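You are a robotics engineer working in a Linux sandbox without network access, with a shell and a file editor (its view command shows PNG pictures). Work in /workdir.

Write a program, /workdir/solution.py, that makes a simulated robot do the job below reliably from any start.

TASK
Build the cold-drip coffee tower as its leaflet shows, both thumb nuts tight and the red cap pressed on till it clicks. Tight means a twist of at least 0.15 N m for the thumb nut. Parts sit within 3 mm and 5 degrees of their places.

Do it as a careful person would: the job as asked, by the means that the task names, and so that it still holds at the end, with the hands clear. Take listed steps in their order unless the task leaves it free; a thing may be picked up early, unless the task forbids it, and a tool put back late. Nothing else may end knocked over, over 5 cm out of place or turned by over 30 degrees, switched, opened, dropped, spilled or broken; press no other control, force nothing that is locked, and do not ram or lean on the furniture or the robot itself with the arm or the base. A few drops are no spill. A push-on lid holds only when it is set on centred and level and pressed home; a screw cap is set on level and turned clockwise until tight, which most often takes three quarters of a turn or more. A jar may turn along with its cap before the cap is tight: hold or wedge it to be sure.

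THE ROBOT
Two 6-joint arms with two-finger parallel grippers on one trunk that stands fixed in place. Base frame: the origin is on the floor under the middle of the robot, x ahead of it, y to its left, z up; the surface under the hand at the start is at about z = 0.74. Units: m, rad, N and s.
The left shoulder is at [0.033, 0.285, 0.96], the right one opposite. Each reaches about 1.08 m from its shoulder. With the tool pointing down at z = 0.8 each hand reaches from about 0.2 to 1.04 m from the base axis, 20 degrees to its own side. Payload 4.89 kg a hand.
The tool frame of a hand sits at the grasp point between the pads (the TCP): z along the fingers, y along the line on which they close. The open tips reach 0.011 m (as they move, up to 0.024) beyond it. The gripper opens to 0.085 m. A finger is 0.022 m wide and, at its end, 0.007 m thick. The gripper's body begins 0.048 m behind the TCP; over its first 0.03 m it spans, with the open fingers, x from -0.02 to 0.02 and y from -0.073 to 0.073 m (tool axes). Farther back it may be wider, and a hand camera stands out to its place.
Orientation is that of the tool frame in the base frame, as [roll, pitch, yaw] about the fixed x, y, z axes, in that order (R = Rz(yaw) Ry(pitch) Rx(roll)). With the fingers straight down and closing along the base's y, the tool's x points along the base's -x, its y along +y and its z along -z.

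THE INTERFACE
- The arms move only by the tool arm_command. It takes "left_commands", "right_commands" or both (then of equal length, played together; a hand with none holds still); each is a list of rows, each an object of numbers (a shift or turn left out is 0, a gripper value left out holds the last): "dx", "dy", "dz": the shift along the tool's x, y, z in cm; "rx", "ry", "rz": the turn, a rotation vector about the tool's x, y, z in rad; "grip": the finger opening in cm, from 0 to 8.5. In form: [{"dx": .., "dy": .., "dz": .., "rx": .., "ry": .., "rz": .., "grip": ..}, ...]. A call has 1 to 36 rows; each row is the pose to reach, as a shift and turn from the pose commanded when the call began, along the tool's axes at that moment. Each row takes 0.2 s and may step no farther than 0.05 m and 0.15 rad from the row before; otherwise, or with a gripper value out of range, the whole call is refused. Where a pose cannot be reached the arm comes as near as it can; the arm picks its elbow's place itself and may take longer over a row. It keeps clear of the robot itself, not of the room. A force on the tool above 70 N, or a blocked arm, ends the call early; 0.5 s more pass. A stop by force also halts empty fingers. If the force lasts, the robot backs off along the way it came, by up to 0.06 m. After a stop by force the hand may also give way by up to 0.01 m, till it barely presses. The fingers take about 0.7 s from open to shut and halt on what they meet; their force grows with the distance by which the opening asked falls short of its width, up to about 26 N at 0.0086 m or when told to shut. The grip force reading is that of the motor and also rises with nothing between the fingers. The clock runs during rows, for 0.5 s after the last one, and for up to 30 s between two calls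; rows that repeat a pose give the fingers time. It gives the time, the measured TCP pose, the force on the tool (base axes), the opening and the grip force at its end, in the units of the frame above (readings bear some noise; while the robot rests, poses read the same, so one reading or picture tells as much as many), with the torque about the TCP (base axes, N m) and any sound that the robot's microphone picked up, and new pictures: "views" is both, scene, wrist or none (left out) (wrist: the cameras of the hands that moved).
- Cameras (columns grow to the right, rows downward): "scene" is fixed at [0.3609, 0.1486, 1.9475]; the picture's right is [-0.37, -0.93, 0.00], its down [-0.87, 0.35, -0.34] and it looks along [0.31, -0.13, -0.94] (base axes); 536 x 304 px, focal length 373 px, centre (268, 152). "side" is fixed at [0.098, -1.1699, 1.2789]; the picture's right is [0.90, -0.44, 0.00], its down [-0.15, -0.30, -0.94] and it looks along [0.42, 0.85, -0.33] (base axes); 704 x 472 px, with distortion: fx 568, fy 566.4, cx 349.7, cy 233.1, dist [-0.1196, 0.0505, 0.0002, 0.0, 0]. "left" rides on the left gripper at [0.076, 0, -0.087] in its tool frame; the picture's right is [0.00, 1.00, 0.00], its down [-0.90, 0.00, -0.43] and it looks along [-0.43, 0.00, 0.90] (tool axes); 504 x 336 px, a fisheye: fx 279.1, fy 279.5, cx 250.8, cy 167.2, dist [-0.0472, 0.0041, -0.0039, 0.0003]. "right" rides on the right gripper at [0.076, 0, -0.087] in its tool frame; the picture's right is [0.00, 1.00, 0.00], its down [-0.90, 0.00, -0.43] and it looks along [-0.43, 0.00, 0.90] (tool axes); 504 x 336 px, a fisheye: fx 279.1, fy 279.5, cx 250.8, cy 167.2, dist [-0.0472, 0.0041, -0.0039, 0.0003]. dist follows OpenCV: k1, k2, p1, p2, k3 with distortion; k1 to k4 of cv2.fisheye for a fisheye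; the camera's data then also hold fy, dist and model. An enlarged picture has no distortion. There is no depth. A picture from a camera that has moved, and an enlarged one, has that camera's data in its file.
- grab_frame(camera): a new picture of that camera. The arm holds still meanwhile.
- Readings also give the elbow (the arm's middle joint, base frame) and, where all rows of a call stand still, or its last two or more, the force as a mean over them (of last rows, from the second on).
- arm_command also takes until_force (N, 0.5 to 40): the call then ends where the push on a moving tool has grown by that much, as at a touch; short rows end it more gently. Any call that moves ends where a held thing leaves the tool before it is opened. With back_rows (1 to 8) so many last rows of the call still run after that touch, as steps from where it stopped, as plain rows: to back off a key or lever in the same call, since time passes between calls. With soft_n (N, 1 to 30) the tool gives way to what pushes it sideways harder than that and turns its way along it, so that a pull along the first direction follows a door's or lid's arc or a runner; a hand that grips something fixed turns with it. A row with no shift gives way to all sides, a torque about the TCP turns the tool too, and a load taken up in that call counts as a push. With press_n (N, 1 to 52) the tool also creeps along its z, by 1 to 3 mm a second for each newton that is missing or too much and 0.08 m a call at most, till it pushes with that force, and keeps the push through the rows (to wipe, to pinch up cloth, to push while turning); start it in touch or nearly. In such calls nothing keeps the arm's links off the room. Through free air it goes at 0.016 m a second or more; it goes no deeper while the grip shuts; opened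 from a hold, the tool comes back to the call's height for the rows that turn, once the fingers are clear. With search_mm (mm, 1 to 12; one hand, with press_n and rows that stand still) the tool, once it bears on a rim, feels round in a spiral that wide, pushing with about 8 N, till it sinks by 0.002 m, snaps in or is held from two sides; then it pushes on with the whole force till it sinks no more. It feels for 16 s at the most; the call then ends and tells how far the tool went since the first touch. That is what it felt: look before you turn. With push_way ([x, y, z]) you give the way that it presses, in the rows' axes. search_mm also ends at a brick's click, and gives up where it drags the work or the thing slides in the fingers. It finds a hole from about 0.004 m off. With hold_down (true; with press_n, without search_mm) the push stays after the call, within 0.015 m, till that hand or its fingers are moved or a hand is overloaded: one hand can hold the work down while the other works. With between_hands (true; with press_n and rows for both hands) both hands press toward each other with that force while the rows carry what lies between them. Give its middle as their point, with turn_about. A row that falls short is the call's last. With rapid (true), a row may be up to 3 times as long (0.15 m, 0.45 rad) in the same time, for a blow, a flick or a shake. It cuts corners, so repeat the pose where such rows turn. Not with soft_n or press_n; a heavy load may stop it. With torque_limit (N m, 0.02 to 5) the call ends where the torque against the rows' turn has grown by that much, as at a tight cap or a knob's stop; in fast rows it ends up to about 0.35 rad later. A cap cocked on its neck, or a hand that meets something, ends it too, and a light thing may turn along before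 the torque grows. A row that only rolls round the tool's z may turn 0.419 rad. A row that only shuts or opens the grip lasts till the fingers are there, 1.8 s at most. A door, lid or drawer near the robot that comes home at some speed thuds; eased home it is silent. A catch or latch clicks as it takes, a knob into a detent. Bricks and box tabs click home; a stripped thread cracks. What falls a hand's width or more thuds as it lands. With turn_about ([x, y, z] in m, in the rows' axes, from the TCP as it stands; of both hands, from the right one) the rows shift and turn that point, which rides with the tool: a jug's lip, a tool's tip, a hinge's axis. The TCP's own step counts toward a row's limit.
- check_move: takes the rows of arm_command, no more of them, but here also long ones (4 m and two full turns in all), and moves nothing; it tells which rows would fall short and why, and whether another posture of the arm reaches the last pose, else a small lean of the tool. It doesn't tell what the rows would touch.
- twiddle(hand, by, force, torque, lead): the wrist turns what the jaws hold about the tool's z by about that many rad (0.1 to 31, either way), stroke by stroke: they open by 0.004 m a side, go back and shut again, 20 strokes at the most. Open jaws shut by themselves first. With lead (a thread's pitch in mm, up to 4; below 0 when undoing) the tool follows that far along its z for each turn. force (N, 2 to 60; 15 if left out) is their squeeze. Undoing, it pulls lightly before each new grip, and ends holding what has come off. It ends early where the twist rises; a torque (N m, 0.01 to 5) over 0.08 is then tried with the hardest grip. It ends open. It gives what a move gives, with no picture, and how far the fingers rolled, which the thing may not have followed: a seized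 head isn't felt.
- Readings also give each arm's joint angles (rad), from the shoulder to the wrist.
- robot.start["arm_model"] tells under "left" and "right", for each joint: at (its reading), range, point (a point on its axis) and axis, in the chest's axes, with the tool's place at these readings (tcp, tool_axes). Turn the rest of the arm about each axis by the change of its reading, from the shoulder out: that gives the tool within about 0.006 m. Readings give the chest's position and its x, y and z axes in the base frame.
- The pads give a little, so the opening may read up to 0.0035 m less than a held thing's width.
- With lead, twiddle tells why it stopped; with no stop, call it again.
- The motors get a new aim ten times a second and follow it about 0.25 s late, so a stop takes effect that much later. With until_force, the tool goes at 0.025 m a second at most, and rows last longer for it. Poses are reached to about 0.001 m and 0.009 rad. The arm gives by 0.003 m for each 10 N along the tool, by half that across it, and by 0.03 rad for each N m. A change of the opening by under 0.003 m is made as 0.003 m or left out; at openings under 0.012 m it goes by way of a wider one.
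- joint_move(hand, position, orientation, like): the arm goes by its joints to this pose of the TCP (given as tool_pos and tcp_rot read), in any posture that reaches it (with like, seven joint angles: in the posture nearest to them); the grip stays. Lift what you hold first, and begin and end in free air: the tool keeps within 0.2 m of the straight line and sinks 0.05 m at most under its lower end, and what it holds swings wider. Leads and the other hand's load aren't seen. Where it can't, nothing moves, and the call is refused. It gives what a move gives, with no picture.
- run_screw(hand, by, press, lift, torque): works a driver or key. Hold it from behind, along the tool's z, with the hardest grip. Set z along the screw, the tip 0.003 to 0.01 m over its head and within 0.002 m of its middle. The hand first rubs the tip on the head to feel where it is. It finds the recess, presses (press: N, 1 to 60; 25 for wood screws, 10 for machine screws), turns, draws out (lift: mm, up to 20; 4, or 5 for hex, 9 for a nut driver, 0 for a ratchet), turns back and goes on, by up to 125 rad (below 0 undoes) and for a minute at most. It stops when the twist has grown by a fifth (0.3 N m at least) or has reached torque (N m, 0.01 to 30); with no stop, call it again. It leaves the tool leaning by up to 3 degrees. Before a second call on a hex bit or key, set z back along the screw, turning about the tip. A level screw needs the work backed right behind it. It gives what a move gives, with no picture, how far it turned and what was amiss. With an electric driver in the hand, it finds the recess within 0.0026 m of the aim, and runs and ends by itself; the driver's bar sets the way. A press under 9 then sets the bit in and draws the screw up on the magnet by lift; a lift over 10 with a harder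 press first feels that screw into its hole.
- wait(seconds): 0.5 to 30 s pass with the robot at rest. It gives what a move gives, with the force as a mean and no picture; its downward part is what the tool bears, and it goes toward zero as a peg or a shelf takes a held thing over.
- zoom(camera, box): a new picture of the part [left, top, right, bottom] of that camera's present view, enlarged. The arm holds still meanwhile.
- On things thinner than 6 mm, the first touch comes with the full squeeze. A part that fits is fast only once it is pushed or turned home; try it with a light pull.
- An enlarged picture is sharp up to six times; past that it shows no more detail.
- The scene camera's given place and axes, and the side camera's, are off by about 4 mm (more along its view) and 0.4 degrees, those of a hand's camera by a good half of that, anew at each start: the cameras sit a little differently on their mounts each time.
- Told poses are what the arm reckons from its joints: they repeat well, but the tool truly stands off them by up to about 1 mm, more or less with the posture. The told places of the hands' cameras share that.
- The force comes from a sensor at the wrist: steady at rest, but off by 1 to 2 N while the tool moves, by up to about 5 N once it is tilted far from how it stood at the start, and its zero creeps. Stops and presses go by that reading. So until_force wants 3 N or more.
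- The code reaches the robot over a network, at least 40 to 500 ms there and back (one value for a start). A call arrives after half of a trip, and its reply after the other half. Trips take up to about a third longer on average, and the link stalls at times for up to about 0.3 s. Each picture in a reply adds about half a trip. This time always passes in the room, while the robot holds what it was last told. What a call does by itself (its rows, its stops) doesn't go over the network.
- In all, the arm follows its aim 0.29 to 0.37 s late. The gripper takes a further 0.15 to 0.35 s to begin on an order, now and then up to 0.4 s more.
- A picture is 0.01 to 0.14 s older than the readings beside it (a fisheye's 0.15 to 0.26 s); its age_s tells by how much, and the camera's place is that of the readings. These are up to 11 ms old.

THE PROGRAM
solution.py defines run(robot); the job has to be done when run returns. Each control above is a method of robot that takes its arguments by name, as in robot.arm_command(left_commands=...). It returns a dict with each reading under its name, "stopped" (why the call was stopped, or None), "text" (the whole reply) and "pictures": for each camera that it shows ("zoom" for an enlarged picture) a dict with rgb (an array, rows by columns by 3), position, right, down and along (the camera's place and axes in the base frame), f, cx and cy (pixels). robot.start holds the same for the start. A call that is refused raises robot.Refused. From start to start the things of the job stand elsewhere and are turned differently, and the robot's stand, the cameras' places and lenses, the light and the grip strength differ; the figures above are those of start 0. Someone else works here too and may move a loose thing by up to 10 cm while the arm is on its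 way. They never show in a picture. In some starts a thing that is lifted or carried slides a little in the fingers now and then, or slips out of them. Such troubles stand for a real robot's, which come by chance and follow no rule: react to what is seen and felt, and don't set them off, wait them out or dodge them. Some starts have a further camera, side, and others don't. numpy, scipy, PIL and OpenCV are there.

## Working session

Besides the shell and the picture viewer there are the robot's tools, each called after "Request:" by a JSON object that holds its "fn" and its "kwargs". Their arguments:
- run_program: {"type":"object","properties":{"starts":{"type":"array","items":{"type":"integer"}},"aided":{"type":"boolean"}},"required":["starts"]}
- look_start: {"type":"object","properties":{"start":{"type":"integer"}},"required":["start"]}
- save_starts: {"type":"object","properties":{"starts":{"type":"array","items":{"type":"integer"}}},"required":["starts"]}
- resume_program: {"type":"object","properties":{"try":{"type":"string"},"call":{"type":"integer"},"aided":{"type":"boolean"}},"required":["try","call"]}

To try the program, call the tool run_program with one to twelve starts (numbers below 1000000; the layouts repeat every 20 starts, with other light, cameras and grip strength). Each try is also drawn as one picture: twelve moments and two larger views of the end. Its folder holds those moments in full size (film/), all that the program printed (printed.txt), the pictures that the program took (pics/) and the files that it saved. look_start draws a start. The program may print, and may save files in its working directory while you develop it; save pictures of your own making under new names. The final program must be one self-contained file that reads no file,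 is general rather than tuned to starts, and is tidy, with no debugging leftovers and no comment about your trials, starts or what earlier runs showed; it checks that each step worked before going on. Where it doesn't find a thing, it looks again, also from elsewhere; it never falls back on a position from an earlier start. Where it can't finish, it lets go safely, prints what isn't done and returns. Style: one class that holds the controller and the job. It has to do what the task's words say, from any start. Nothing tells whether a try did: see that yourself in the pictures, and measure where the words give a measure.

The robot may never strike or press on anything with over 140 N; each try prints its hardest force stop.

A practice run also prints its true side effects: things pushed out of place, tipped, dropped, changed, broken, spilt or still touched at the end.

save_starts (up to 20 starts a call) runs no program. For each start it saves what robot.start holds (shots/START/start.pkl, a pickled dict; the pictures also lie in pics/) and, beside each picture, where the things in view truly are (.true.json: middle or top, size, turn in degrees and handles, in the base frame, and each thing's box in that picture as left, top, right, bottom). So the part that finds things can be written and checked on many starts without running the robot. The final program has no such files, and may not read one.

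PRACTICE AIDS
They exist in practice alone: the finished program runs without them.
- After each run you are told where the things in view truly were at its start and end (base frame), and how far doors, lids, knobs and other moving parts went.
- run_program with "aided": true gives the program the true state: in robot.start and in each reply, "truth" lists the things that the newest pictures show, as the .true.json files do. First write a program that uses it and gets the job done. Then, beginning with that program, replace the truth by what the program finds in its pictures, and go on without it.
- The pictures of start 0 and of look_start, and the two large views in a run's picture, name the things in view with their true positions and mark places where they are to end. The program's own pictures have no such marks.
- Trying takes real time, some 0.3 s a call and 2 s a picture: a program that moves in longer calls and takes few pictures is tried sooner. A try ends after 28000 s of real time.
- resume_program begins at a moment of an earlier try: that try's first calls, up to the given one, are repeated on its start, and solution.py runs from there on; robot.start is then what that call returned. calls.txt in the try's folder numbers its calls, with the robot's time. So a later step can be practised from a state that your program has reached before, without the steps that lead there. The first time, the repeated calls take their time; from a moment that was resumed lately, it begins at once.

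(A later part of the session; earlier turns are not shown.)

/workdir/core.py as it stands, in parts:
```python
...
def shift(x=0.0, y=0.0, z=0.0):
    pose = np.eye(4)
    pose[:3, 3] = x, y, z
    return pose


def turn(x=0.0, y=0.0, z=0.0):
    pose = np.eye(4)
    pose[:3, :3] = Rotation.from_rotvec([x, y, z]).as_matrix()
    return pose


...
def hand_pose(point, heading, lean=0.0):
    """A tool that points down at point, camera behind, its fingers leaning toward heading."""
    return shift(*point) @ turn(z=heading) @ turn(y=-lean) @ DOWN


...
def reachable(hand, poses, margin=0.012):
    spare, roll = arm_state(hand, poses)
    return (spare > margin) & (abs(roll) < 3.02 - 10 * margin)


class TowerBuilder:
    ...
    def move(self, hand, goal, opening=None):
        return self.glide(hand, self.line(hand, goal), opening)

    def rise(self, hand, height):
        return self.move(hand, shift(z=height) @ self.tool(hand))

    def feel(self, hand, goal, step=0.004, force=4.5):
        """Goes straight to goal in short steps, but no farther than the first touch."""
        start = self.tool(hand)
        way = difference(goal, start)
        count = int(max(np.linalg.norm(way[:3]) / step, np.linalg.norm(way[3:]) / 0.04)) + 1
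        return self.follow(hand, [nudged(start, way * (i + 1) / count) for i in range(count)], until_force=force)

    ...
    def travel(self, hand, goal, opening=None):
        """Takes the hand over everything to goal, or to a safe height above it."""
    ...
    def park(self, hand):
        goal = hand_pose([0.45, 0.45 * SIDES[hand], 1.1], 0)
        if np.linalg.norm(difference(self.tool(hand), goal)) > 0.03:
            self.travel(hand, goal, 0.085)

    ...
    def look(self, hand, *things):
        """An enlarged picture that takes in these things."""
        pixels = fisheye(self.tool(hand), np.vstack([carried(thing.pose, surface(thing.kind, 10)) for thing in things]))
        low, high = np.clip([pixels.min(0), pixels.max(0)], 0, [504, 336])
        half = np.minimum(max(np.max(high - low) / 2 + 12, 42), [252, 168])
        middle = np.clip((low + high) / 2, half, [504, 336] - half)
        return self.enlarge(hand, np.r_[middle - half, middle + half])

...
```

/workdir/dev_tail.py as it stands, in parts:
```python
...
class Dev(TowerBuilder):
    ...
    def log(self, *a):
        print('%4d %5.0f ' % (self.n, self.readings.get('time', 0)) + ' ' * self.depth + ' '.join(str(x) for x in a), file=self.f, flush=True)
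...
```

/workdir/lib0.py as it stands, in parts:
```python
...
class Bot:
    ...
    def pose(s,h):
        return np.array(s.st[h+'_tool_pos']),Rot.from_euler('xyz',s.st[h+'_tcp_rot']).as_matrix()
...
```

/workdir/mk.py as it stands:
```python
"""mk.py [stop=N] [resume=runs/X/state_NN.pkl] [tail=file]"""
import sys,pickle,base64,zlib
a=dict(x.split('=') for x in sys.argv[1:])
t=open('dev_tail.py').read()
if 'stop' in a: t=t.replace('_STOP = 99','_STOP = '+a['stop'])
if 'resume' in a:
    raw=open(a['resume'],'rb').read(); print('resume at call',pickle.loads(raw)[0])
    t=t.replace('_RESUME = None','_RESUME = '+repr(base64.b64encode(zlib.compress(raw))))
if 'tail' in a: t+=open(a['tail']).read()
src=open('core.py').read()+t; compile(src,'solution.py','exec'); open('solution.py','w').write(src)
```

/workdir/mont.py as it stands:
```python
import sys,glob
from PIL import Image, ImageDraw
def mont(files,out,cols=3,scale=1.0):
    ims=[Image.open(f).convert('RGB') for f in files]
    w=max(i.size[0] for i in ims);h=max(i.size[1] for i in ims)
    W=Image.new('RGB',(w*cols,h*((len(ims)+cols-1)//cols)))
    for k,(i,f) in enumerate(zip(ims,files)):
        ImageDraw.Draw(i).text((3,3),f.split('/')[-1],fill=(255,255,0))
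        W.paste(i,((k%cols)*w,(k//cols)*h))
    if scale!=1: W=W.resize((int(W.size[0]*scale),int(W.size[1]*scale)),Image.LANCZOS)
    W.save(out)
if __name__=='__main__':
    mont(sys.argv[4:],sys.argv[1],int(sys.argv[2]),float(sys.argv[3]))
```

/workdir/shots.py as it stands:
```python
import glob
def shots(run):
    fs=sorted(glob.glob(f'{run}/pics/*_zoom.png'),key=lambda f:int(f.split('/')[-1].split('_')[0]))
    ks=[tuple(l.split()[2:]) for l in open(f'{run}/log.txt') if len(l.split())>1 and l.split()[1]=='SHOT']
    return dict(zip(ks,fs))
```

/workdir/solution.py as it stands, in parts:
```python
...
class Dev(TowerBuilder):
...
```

```bash
cd /workdir && cat runs/011_start0/log.txt | cut -c1-200; tail -32 runs/011_start1/log.txt | cut -c1-220
```

```text
  48    75   solve_mount -> ('left', np.float64(0.17), '[1.3 -2.1 -0.2|-0.1 0.0 -0.0]', '(616.2 105.9 740.0 t0.0)')
  48    75  calibrate -> True
  62   106   solve_mount -> ('right', np.float64(0.2), '[0.8 -0.6 0.2|-0.1 -0.3 -0.2]', '(615.5 106.0 740.0 t0.0)')
  62   106  calibrate -> True
  65   114  find_trays -> ['(615.5 106.0 740.0 t0.0)', '(672.7 415.6 740.0 t0.0)', '(665.7 -214.2 740.1 t0.0)']
  65   114  find -> ('blue glass', ('0.54/0.98', '(660.2 569.0 741.9 t0.4)'))
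  65   114  find -> ('amber glass', ('0.52/0.96', '(778.2 385.2 745.9 t0.3)'))
  65   114  find -> ('lid', ('0.52/0.84', '(571.3 439.3 746.5 t1.0)'))
  65   114  find -> ('collar', ('0.62/0.93', '(560.4 346.5 745.7 t0.9)'))
  65   114  find -> ('spreader', ('0.62/0.91', '(574.3 519.4 746.2 t1.9)'))
  65   114  find -> ('valve', ('0.51/0.87', '(724.8 320.6 745.7 t0.3)'))
  65   114  find -> ('filter', ('0.55/0.85', '(675.3 487.8 745.6 t0.2)'))
  65   114  find -> ('carafe', ('0.26/0.69', '(785.8 511.7 745.0 t2.4)'))
  65   114  find -> ('pale shelf', ('0.56/0.88', '(566.7 -356.2 752.2 t14.3)'))
  65   114  find -> ('dark shelf', ('0.57/0.94', '(709.3 -214.2 753.3 t0.9)'))
  65   114  find -> ('lower post', ('0.42/0.89', '(789.4 -129.2 745.4 t0.2)'))
  65   114  find -> ('lower post', ('0.40/0.86', '(789.1 -189.0 745.6 t0.1)'))
  65   114  find -> ('upper post', ('0.58/0.95', '(788.9 -309.1 745.3 t0.2)'))
  65   114  find -> ('upper post', ('0.56/0.98', '(789.5 -249.1 744.5 t0.1)'))
  65   114  find -> ('cap', ('0.72/0.95', '(759.7 -399.1 743.0 t2.2)'))
  65   114  find -> ('nut', ('0.52/0.91', '(535.8 -280.0 744.0 t2.2)'))
  65   114  find -> ('nut', ('0.39/0.77', '(545.6 -106.7 745.5 t2.0)'))
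  65   114 take_stock -> True
  65   114 === STEP 1 carafe
  65   114 plan -> total 0.0 cost 0.0 grip (0.0 0.0 88.4 t0.0) open 62 heading 15
  65   114  plan -> total 0.0 cost 0.0 grip (0.0 0.0 88.4 t0.0) open 62 heading 15
  67   127  fit carafe [67] q0.51 [0.8 0.3 -0.6|-0.2 -0.5 -0.2] (786.6 512.0 744.4 t2.6) err [1.3 1.7 0.4]
  67   127  fit carafe [67] q0.51 [0.0 0.0 -0.0|-0.0 -0.0 -0.0] (786.6 512.0 744.4 t2.6) err [1.4 1.7 0.3]
  69   130  CALL arm_command {'until_force': 4.5} stopped= None (783.4 509.0 857.8 t2.6) F [ 0.1 -0.3 -0.4] T [0.07, 0.01, 0.01] w 62.4 
  70   130  fit carafe [70] q0.50 [-0.1 0.3 -0.5|-0.1 0.2 0.0] (786.5 512.3 743.8 t2.4) err [ 1.4  2.1 -0.2]
  70   130  fit carafe [67, 70] q0.46 [0.0 -0.1 0.2|0.1 -0.1 -0.0] (786.6 512.2 744.0 t2.5) err [1.4 1.9 0. ]
  72   134  CALL arm_command {'until_force': 4.5} stopped= None (784.0 510.2 832.7 t2.5) F [ 0.2 -0.4 -0.3] T [0.07, 0.03, 0.0] w 62.4 
  73   134  fit carafe [73] q0.45 [-0.2 -0.1 0.1|-0.1 0.2 0.0] (786.4 512.1 744.2 t2.3) err [1.3 1.9 0.1]
  73   134  fit carafe [67, 70, 73] q0.44 [0.1 0.0 0.1|0.1 -0.2 -0.0] (786.5 512.2 744.2 t2.5) err [1.3 1.8 0.2]
  74   137  grip -> 47.2 asked 0.0 force 25.4
  75   137   fit carafe [75] q0.44 [-0.8 1.0 0.1|-0.2 0.3 0.0] (785.7 513.2 744.4 t2.2) err [0.8 2.  0.3]
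  75   137  inspect -> (np.True_, '(0.4 0.1 88.6 t0.3)', array([-0.2,  0.2]))
  75   137 pick -> True
  75   137  outlook -> [60.9 38.6 25.6|0.0 0.0 0.0]
  78   143   fit base [78] q0.98 [0.3 -0.6 -0.3|0.0 -0.0 -0.3] (615.8 105.3 739.7 t0.0) err [-0.2  0.3 -0.3]
  78   143  follow_tower -> True
  79   143  fit base [79] q0.98 [0.3 0.6 -0.1|0.0 -0.0 -0.0] (616.1 105.9 739.9 t0.0) err [ 0.1  0.9 -0.1]
  81   145   fit carafe [81] q0.76 [-3.3 -0.2 1.2|-0.8 1.8 0.0] (612.7 106.5 866.1 t1.8) err [-0.1  1.   1.1]
  81   145  inspect -> (np.True_, '(3.4 -1.4 87.4 t2.2)', array([-1.5,  1.6]))
  84   151  CALL arm_command {'until_force': 4.5} stopped= stopped in row 6 (left hand): the force on the tool changed by as much as was asked; the commanded pose now lies on the row's line, as far al
  84   151 place -> (np.True_, '[-0.2 0.2 1.8|0.3 0.3 -119.8]')
  85   152 grip -> 52.8 asked 53.0 force 0.0
  87   154  fit carafe [87] q0.70 [-0.1 -0.4 -0.2|-0.4 0.0 -0.0] (615.8 105.8 763.6 t0.1) err [-0.3  0.8  1.6]
  87   154 is_seated -> (np.True_, '[-0.3 -0.1 1.6|0.0 -0.1 -119.8]')
  87   154 === STEP 2 collar
  87   154 plan -> total 0.0 cost 0.0 grip (0.0 0.0 31.0 t0.0) open 64 heading -0
  87   154  plan -> total 0.0 cost 0.0 grip (0.0 0.0 31.0 t0.0) open 64 heading -0
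  90   158  fit collar [90] q0.80 [-0.6 -0.7 -1.4|-0.3 1.3 0.0] (559.8 345.7 744.3 t0.6) err [-0.1  0.7  0.8]
  90   158  fit collar [90] q0.86 [-0.0 -0.0 -0.0|-0.1 0.3 0.0] (559.7 345.7 744.3 t0.9) err [-0.1  0.7  0.8]
  92   165  CALL arm_command {'until_force': 4.5} stopped= None (559.9 345.8 796.4 t1.0) F [ 0.  -0.4 -0.4] T [0.07, 0.0, -0.01] w 63.6 
  93   165  fit collar [93] q0.71 [-0.5 0.1 0.7|0.1 1.9 -0.1] (559.2 345.8 745.0 t2.8) err [-0.3  0.8  1.5]
  93   165  fit collar [90, 93] q0.75 [-0.1 -0.0 -0.0|-0.1 0.3 0.0] (559.1 345.8 745.0 t3.1) err [-0.4  0.7  1.5]
  95   169  CALL arm_command {'until_force': 4.5} stopped= None (561.3 345.6 775.1 t3.2) F [ 0.4 -0.4 -0.4] T [0.08, 0.05, 0.0] w 63.6 
  96   169  fit collar [96] q0.66 [-0.3 0.0 0.3|0.1 -0.2 -0.0] (558.9 345.8 745.3 t2.9) err [-0.7  0.8  1.8]
  96   169  fit collar [90, 93, 96] q0.73 [0.3 0.0 -0.3|0.1 -0.1 -0.0] (559.1 345.8 745.0 t2.8) err [-0.4  0.8  1.5]
  97   171  grip -> 48.0 asked 46.0 force 5.4
  98   171   fit collar [98] q0.57 [2.0 0.3 -2.5|-0.4 -1.8 0.1] (561.2 346.1 742.5 t0.9) err [ 1.3  0.1 -1. ]
  98   171  inspect -> (np.True_, '(-1.7 0.5 32.9 t2.3)', array([2.3, 0.1]))
  98   171 pick -> True
  98   171  outlook -> [60.6 39.0 18.1|0.0 0.0 0.0]
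 101   176   fit base [101] q0.97 [-0.1 -0.2 0.4|-0.0 -0.0 0.0] (616.0 105.8 740.2 t0.1) err [-0.1  0.7  0.2]
 101   176  follow_tower -> True
 102   176  fit carafe [102] q0.75 [-0.3 0.6 0.1|-0.0 -0.0 0.0] (615.3 106.2 763.7 t0.1) err [-0.7  1.3  1.7]
 104   178   fit collar [104] q0.63 [0.6 -0.1 -0.8|-1.4 -1.9 0.0] (615.8 106.4 864.5 t2.3) err [ 1.5 -0.3 -2. ]
 104   178  inspect -> (np.True_, '(-2.3 0.7 33.7 t4.7)', array([4.6, 0.6]))
 107   184  CALL arm_command {'until_force': 4.5} stopped= stopped in row 8 (left hand): the force on the tool changed by as much as was asked; the commanded pose now lies on the row's line, as far al
 107   184 place -> (np.True_, '[0.9 0.1 -1.0|0.3 -0.0 -120.0]')
 108   185 grip -> 55.6 asked 55.0 force 0.1
 110   187  fit collar [110] q0.45 [-0.7 0.1 2.7|1.2 4.6 0.2] (615.4 106.5 835.6 t4.6) err [ 1.1  0.3 -2.9]
 110   187 is_seated -> (False, '[0.2 0.2 1.6|-3.9 4.0 -119.7]')
 110   187 === STEP 3 lower post
 112   192 plan -> total 0.3 cost 0.0 grip (0.0 0.0 110.7 t0.0) open 38 heading 90
 112   192 plan -> total 0.3 cost 0.0 grip (0.0 0.0 110.7 t0.0) open 38 heading 89
 112   192  plan -> total 0.3 cost 0.0 grip (0.0 0.0 110.7 t0.0) open 38 heading 90
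 114   196  fit lower post [114] q0.89 [0.1 -0.7 0.3|-0.2 -0.1 -0.1] (789.5 -129.9 745.7 t0.5) err [-0.6  0.7  1.7]
 114   196  fit lower post [114] q0.90 [0.0 -0.0 0.1|0.0 -0.0 0.0] (789.5 -129.9 745.7 t0.5) err [-0.6  0.7  1.7]
 116   198  fit lower post [116] q0.89 [-0.0 -0.3 -0.2|0.3 0.1 -0.1] (789.5 -130.1 745.5 t0.1) err [-0.5 -0.   1.5]
 116   198  fit lower post [114, 116] q0.86 [0.0 0.3 -0.1|0.0 -0.1 -0.0] (789.5 -129.8 745.4 t0.1) err [-0.5  0.3  1.4]
 118   202  CALL arm_command {'until_force': 4.5} stopped= None (789.6 -129.2 856.0 t0.1) F [-0.4  0.1  0.6] T [-0.01, -0.05, 0.0] w 38.0 
 119   202  fit lower post [119] q0.89 [0.0 -1.0 -0.2|-0.4 0.1 0.2] (789.5 -130.8 745.1 t0.5) err [-0.4 -0.1  1.1]
 119   202  fit lower post [114, 116, 119] q0.83 [-0.0 0.9 0.3|0.4 -0.0 -0.1] (789.5 -129.9 745.4 t0.1) err [-0.5  0.3  1.4]
 120   204  grip -> 24.0 asked 0.0 force 26.0
 121   204   fit lower post [121] q0.90 [0.1 -1.1 -0.4|-0.6 -0.3 0.0] (789.6 -131.0 745.0 t0.8) err [-0.9 -0.1  1. ]
 121   204  inspect -> (np.True_, '(1.8 -0.2 110.9 t0.8)', array([-0.7,  0.5]))
 121   204 pick -> True
 121   204  outlook -> [46.2 -55.3 112.2|0.0 0.0 0.0]
 124   210   fit base [124] q0.98 [-0.4 0.0 -0.4|-0.0 0.0 0.1] (615.5 105.8 739.4 t0.0) err [-0.5  0.8 -0.6]
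 124   210  follow_tower -> True
 125   210  fit base [125] q0.98 [-0.0 -0.1 -0.1|0.0 0.0 0.1] (615.5 105.7 739.7 t0.1) err [-0.5  0.7 -0.3]
 127   212   fit lower post [127] q0.78 [0.0 0.8 -0.3|0.3 -0.1 0.6] (606.7 181.0 864.2 t0.4) err [-1.1  0.6  3.2]
 127   212  inspect -> (np.True_, '(1.6 0.5 111.2 t0.6)', array([-0.5,  0.1]))
 130   219  CALL arm_command {'until_force': 4.5} stopped= stopped in row 13 (right hand): the force on the tool changed by as much as was asked; the commanded pose now lies on the row's line, as far 
 130   219 place -> (np.False_, '[-0.4 -0.3 3.4|-0.1 0.1 -89.7]')
 130   219  outlook -> [45.9 -55.6 112.4|0.0 0.0 0.0]
 133   223   fit base [133] q0.98 [0.0 0.4 0.2|-0.0 0.0 -0.0] (615.5 106.1 739.9 t0.1) err [-0.5  1.1 -0.1]
 133   223  follow_tower -> True
 134   223  fit base [134] q0.96 [-0.5 -0.0 -0.2|0.0 0.0 0.0] (615.0 106.1 739.5 t0.1) err [-1.   1.1 -0.5]
 136   225   fit lower post [136] q0.80 [-0.2 -0.2 -1.1|-0.0 -0.2 -0.4] (607.9 180.6 863.4 t0.6) err [-0.9  0.7  2.3]
 136   225  inspect -> (np.True_, '(1.9 0.3 112.2 t0.4)', array([-0.3,  0.2]))
 139   232  CALL arm_command {'until_force': 4.5} stopped= stopped in row 14 (right hand): the force on the tool changed by as much as was asked; the commanded pose now lies on the row's line, as far 
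 139   232 place -> (np.True_, '[-0.0 -0.4 2.2|-0.1 -0.1 -90.0]')
 140   234 grip -> 29.2 asked 29.0 force 0.0
 142   235  fit lower post [142] q0.91 [0.1 -0.2 -1.1|0.1 -0.1 -0.0] (606.8 179.9 763.1 t0.1) err [-1.3  0.9  1.1]
 142   235 is_seated -> (np.True_, '[0.1 -0.7 1.1|0.1 -0.0 -90.0]')
 112   178  inspect -> (np.True_, '(-2.2 -0.4 33.2 t2.9)', array([ 2.9, -0.4]))
 115   183  CALL arm_command {'until_force': 4.5} stopped= stopped in row 8 (left hand): the force on the tool changed by as much as was asked; the commanded pose now lies on the row's line, as far along as the tool got 
 115   183 place -> (np.True_, '[-0.3 -0.4 2.0|-0.0 0.1 -104.8]')
 116   185 grip -> 54.8 asked 55.0 force 0.0
 118   186  fit collar [118] q0.38 [-0.9 0.4 1.1|-0.7 -0.1 -0.0] (661.9 -7.3 837.1 t0.7) err [-0.1 -0.2 -1.4]
 118   186 is_seated -> (False, '[-1.1 0.0 3.1|-0.4 -0.7 -104.8]')
 118   186 === STEP 3 lower post
 120   192 plan -> total 0.3 cost 0.0 grip (0.0 0.0 110.7 t0.0) open 38 heading 87
 120   192 plan -> total 0.3 cost 0.0 grip (0.0 0.0 110.7 t0.0) open 38 heading 88
 120   192  plan -> total 0.3 cost 0.0 grip (0.0 0.0 110.7 t0.0) open 38 heading 88
 123   197  fit lower post [123] q0.87 [-0.2 -0.9 -1.0|-0.1 -0.0 1.4] (792.7 -237.9 744.9 t0.2) err [0.7 0.4 0.9]
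 123   197  fit lower post [123] q0.87 [-0.0 0.0 -0.1|-0.0 0.0 0.0] (792.7 -237.9 744.7 t0.3) err [0.7 0.4 0.7]
 125   198  fit lower post [125] q0.86 [-0.0 0.4 0.2|0.1 0.0 -0.0] (792.6 -237.5 744.9 t0.2) err [0.7 0.7 0.9]
 125   198  fit lower post [123, 125] q0.87 [0.0 -0.1 -0.2|0.0 -0.0 -0.0] (792.6 -237.6 744.7 t0.2) err [0.7 0.6 0.7]
 127   202  CALL arm_command {'until_force': 4.5} stopped= None (793.3 -237.4 854.8 t0.1) F [ 0.4  0.1 -0.2] T [0.01, 0.06, 0.01] w 38.0 
 128   202  fit lower post [128] q0.90 [0.1 -1.6 -0.0|-0.8 -0.0 -0.0] (792.7 -239.2 744.7 t0.9) err [ 0.7 -0.   0.7]
 128   202  fit lower post [123, 125, 128] q0.86 [-0.1 1.6 0.0|0.8 0.0 0.0] (792.7 -237.6 744.8 t0.2) err [0.7 0.6 0.8]
 129   204  grip -> 24.0 asked 0.0 force 29.0
 130   204   fit lower post [130] q0.83 [-0.1 -1.3 0.5|-0.6 0.9 0.1] (792.5 -238.9 745.2 t1.2) err [0.7 0.  1.2]
 130   204  inspect -> (np.True_, '(1.5 0.7 109.8 t1.2)', array([-0.8, -0.9]))
 130   204 pick -> True
 130   204  outlook -> [21.4 -68.8 114.3|0.0 0.0 0.0]
 132   208   CALL arm_command {} stopped= stopped in row 4 (right hand): the held thing left the tool; the commanded pose is now the measured one (776.7 -191.9 975.2 t0.6) F [ 0.9 -0.4 -0.4] T [0.07, 0.11, 0.0] w 0.0 ['h
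 132   208  travel -> ('stopped in row 4 (right hand): the held thing left the tool; the commanded pose is now the measured one', '[71.6 -188.3 -10.9|0.1 1.6 84.6]')
 132   208 place -> (False, '[92.2 -258.3 103.5|-1.0 1.1 -5.4]')
 132   208  outlook -> [21.4 -68.8 114.3|0.0 0.0 0.0]
 134   212   fit base [134] q0.95 [1.0 0.8 -0.1|-0.0 -0.0 0.3] (663.6 -7.0 739.3 t0.4) err [ 0.6 -0.1 -0.7]
 134   212  follow_tower -> True
 135   212  fit base [135] q0.94 [-0.2 0.4 -0.1|-0.0 -0.0 -0.0] (663.4 -6.6 739.2 t0.4) err [ 0.3  0.3 -0.8]
 137   214   fit lower post [137] q0.26 [-1.5 6.9 0.3|1.1 -1.2 0.7] (682.5 72.5 865.6 t1.8) err [-76.2 205.1 179.6]
 137   214  inspect -> (False, '(4.9 6.8 109.3 t2.4)', array([ 0. , -2.4]))
 137   214 place -> (False, '[-1.3 7.0 103.6|2.0 -0.2 -89.5]')
```

```bash
cd /workdir && python - <<'E'
from mont import mont
r='runs/011_start0/'
mont([r+f for f in ('ov_0090_collar.jpg','ov_0096_collar.jpg','ov_0104_collar.jpg','ov_0110_collar.jpg','ov_0073_carafe.jpg','ov_0081_carafe.jpg','ov_0102_carafe.jpg')]+['runs/008_start2/pics/021_zoom.png','runs/008_start2/pics/023_zoom.png'],'pics/a.png',3,1)
E
```

```text
(no output)
```

View /workdir/pics/a.png

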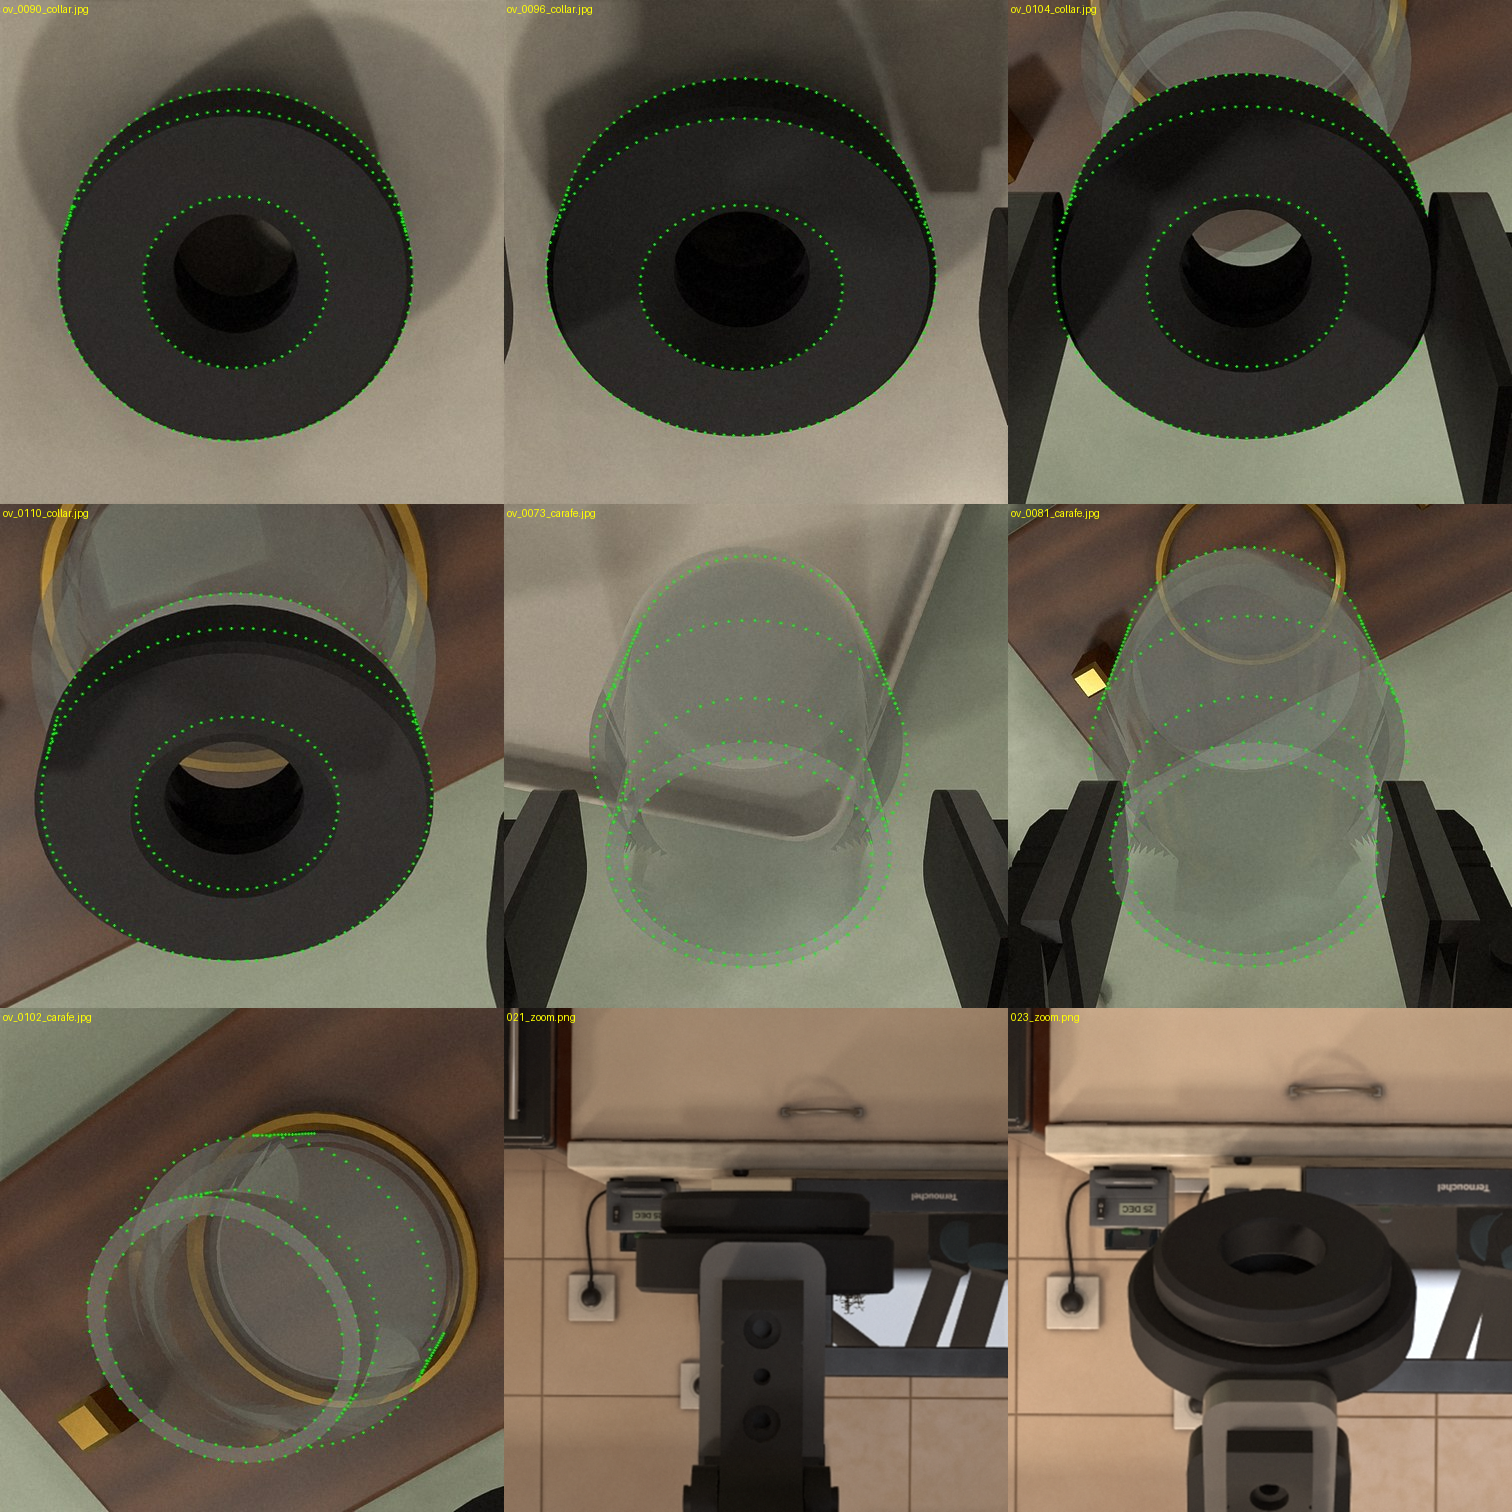

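```bash
cd /workdir && ls runs/011_start0/film | head -30; cat > tail_side.py <<'E'

def _build(self):
    h='right'; c=self.tower[2].pose[:3,3]
    self.travel(h,hand_pose(c+[0,-0.2,0.15],np.pi/2),0.085)
    for lean,z in ((1.0,0.0),(1.25,0.0)):
        P=hand_pose(c+[0,0,z],0.6,-lean)@shift(z=-0.09)
        for hd in np.arange(-3,3,.2):
            P=hand_pose(c+[0,0,z],hd,lean)@shift(z=-0.10)@turn(z=np.pi)
            if reachable(h,P) and 0.0<hd<0.7: break
        self.travel(h,P); self.look(h,self.tower[2])
Dev.build=_build
E
python - <<'E'
import json,glob
for f in sorted(glob.glob('/workdir/runs/011_start0/pics/*'))[-3:]: print(f)
E
```

```text
00_0s.png
01_18s.png
02_32s.png
03_54s.png
04_69s.png
05_86s.png
06_100s.png
07_127s.png
08_151s.png
09_178s.png
10_200s.png
11_236s.png
/workdir/runs/011_start0/pics/165_zoom.png
/workdir/runs/011_start0/pics/171_zoom.json
/workdir/runs/011_start0/pics/171_zoom.png
```

View /workdir/runs/011_start0/film.png

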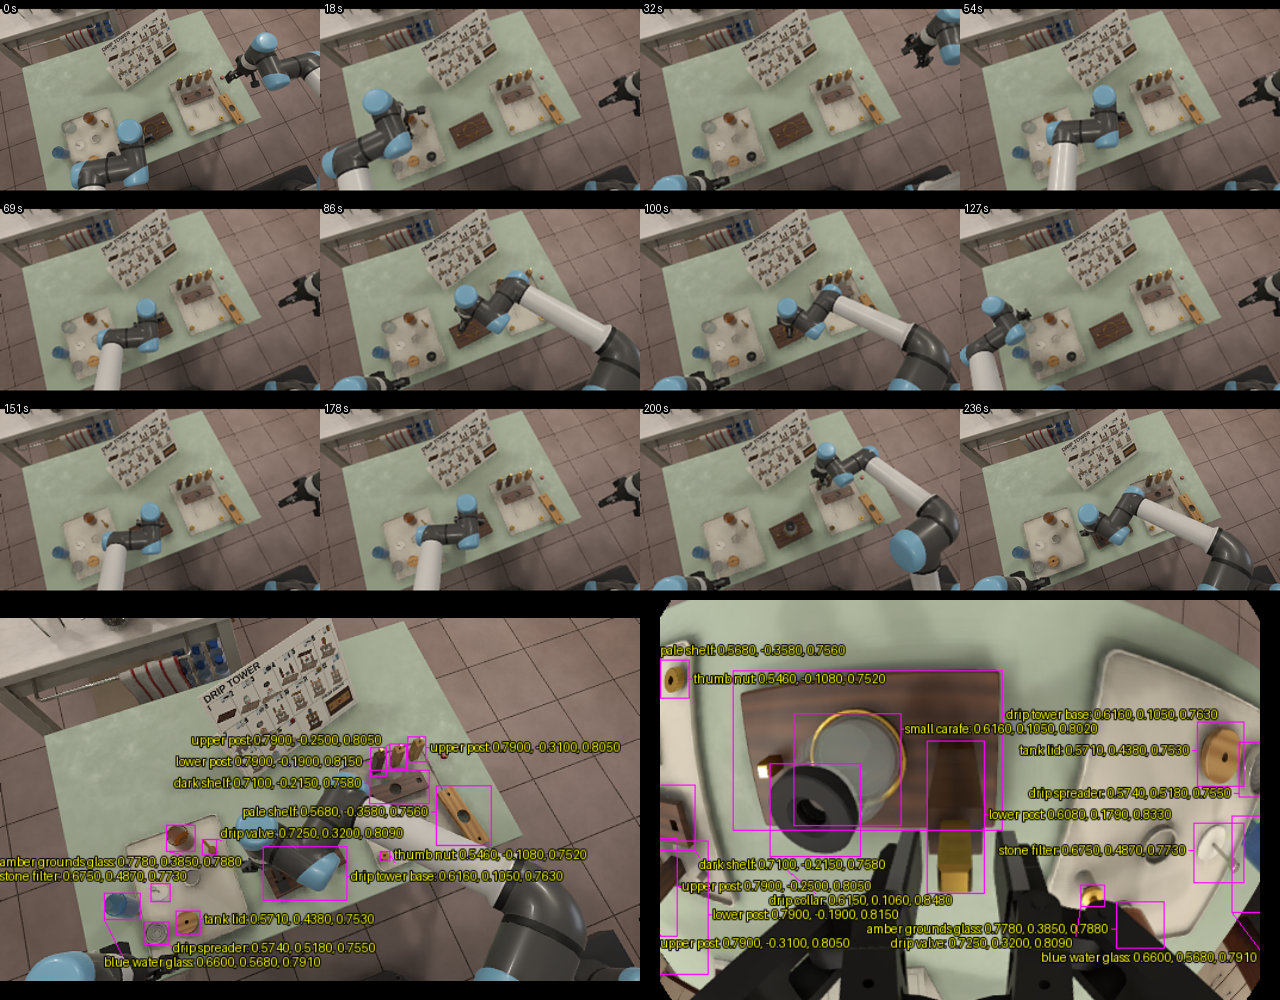

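```bash
cd /workdir && cat > tail_side.py <<'E'

def _build(self):
    h='left'; self.park('right'); c=self.tower[2].pose[:3,3]
    def side():
        P=hand_pose(c+[0,0,0.008],0.0,0.9)@shift(z=-0.06)@turn(z=np.pi)@shift(x=-0.03)
        P=hand_pose(c+[0,0,0.008],0.0,0.9)@shift(z=-0.06)
        self.travel(h,P,0.085); self.move(h,P); self.look(h,self.tower[2]); self.log('truth',[t for t in self.truth if 'collar' in t['name']])
    side()
    self.travel(h,hand_pose(c+[0,0,0.06],0),0.03)
    self.move(h,hand_pose(c+[0,0,0.052],0),0.03)
    for f in (4,6,8,10,10):
        self.feel(h,hand_pose(c+[0,0,0.02],0),0.001,f); self.look(h,self.tower[2]); self.log('truth',[(t['centre'],t['foot_top_z'],t['tilt']) for t in self.truth if 'collar' in t['name']])
    self.rise(h,0.05); side()
Dev.build=_build
E
python mk.py resume=runs/011_start0/state_end.pkl tail=tail_side.py
```

```text
resume at call 142
```

Request:
{"fn": "resume_program", "kwargs": {"try": "runs/011_start0", "call": 142, "aided": true}}

```text
start 0: the program ran to its end; ended at 273 s after 23 calls; force stops 0; side effects: none; picture: runs/012_start0/film.png
truly, at the start (base frame, m): drip tower base middle [0.616, 0.105, 0.763], turned -84.0 degrees; small carafe middle [0.784, 0.509, 0.784], turned 71.0 degrees; drip collar middle [0.56, 0.345, 0.753], turned -90.0 degrees; lower post middle [0.79, -0.13, 0.815], turned -90.0 degrees; upper post middle [0.79, -0.25, 0.805], turned -90.0 degrees; lower post middle [0.79, -0.19, 0.815], turned -90.0 degrees; upper post middle [0.79, -0.31, 0.805], turned -90.0 degrees; dark shelf middle [0.71, -0.215, 0.758], turned -90.0 degrees; pale shelf middle [0.568, -0.358, 0.756], turned 9.0 degrees; amber grounds glass middle [0.778, 0.385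, 0.788], turned -90.0 degrees; stone filter middle [0.675, 0.487, 0.773], turned -90.0 degrees; drip spreader middle [0.574, 0.518, 0.755], turned -88.0 degrees; blue water glass middle [0.66, 0.568, 0.791], turned -95.0 degrees; drip valve middle [0.725, 0.32, 0.809], turned -90.0 degrees; tank lid middle [0.571, 0.438, 0.753], turned -88.0 degrees; thumb nut middle [0.546, -0.108, 0.752], turned 104.0 degrees
truly, at the end (base frame, m): drip tower base middle [0.616, 0.105, 0.763], turned -84.0 degrees; small carafe middle [0.616, 0.105, 0.802], turned 32.0 degrees; drip collar middle [0.616, 0.105, 0.843], turned -114.0 degrees; lower post middle [0.608, 0.179, 0.833], turned -174.0 degrees; upper post middle [0.79, -0.25, 0.805], turned -90.0 degrees; lower post middle [0.79, -0.19, 0.815], turned -90.0 degrees; upper post middle [0.79, -0.31, 0.805], turned -90.0 degrees; dark shelf middle [0.71, -0.215, 0.758], turned -90.0 degrees; pale shelf middle [0.568, -0.358, 0.756], turned 9.0 degrees; amber grounds glass middle [0.778, 0.385, 0.788], turned -90.0 degrees; stone filter middle [0.675, 0.487, 0.773], turned -90.0 degrees; drip spreader middle [0.574, 0.518, 0.755], turned -88.0 degrees; blue water glass middle [0.66, 0.568, 0.791], turned -95.0 degrees; drip valve middle [0.725, 0.32, 0.809], turned -90.0 degrees; tank lid middle [0.571, 0.438, 0.753], turned -88.0 degrees; thumb nut middle [0.546, -0.108, 0.752], turned 104.0 degrees
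steps 4 real 55
```

```bash
cd /workdir && sed -e 's/the force on the tool changed by as much as was asked; the commanded pose now lies on the row.s line, as far along as the tool got/TOUCH/' runs/012_start0/log.txt | cut -c1-260; grep CALL runs/011_start0/log.txt | grep stopped.in | sed -e 's/the force on the tool changed by as much as was asked; the commanded pose now lies on the row.s line, as far along as the tool got/TOUCH/' | cut -c1-250; python mont.py pics/a.png 2 1 $(ls runs/012_start0/pics/*zoom.png | sed -n '1p;$p')
```

```text
 148   248 truth [{'name': 'drip collar', 'centre': [0.615, 0.106, 0.848], 'size': [0.05, 0.05, 0.019], 'yaw': -114.0, 'tilt': 10, 'foot_top_z': [0.834, 0.861]}]
 152   258 CALL arm_command {'until_force': 4} stopped= stopped in row 16 (left hand): TOUCH (615.4 106.5 876.5 t0.1) F [ 0.3 -0.4  0.1] T [0.09, 0.04, -0.02] w 30.0 
 153   258 truth [([0.616, 0.105, 0.843], [0.834, 0.853], 0)]
 154   260 CALL arm_command {'until_force': 6} stopped= stopped in row 5 (left hand): TOUCH (615.4 106.4 876.5 t0.1) F [ 0.3 -0.3 -0.3] T [0.07, 0.05, -0.02] w 30.4 
 155   260 truth [([0.616, 0.105, 0.843], [0.834, 0.853], 0)]
 156   262 CALL arm_command {'until_force': 8} stopped= stopped in row 6 (left hand): TOUCH (615.4 106.4 876.5 t0.1) F [ 0.8 -0.6  0.3] T [0.07, 0.08, -0.01] w 30.4 
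 157   262 truth [([0.616, 0.105, 0.843], [0.834, 0.853], 0)]
 158   265 CALL arm_command {'until_force': 10} stopped= stopped in row 7 (left hand): TOUCH (615.4 106.4 876.5 t0.1) F [ 0.5 -0.1  0.1] T [0.05, 0.06, -0.01] w 30.0 
 159   265 truth [([0.616, 0.105, 0.843], [0.834, 0.853], 0)]
 160   267 CALL arm_command {'until_force': 10} stopped= stopped in row 6 (left hand): TOUCH (615.5 106.4 876.5 t0.1) F [ 0.5 -0.1  0.4] T [0.04, 0.08, -0.01] w 30.4 
 161   267 truth [([0.616, 0.105, 0.843], [0.834, 0.853], 0)]
 165   273 truth [{'name': 'drip collar', 'centre': [0.616, 0.105, 0.843], 'size': [0.05, 0.05, 0.019], 'yaw': -114.0, 'tilt': 0, 'foot_top_z': [0.834, 0.853]}]
  84   151  CALL arm_command {'until_force': 4.5} stopped= stopped in row 6 (left hand): TOUCH (616.2 104.2 851.2 t2.5) F [ 0.8 -0.2 -0.4] T [0.09, 0.03, 0.0] w 47.2 
 107   184  CALL arm_command {'until_force': 4.5} stopped= stopped in row 8 (left hand): TOUCH (615.9 105.2 866.7 t4.5) F [ 0.4 -0.3 -0.3] T [0.06, 0.04, -0.02] w 48.0 
 130   219  CALL arm_command {'until_force': 4.5} stopped= stopped in row 13 (right hand): TOUCH (607.6 179.1 876.6 t0.5) F [-0.8  0.1  1. ] T [0.02, -0.12, 0.0] w 24.0 
 139   232  CALL arm_command {'until_force': 4.5} stopped= stopped in row 14 (right hand): TOUCH (608.0 179.8 876.4 t0.3) F [-0.4 -1.2  1.3] T [-0.03, -0.09, 0.01] w 24.0 
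```

View /workdir/pics/a.png

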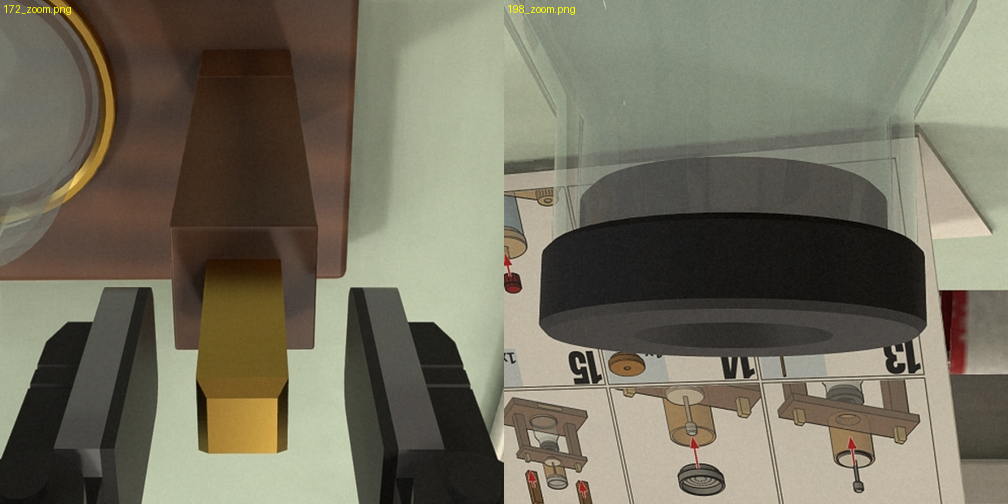

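```bash
cd /workdir && python - <<'E'
from shots import shots
from mont import mont
S=shots('runs/008_start2')
fs=[S[(k,v)] for k in ('spreader','lid','blue','amber') for v in ('oblique','own','side','under')]
mont(fs,'pics/a.png',4,0.85)
fs=[S[(k,v)] for k in ('carafe','valve','filter') for v in ('oblique','own','side','under')]
S=shots('runs/008_start0')
fs+=[S[('nut',v)] for v in ('oblique','own','side','under')]
mont(fs,'pics/b.png',4,0.85)
E
```

```text
(no output)
```

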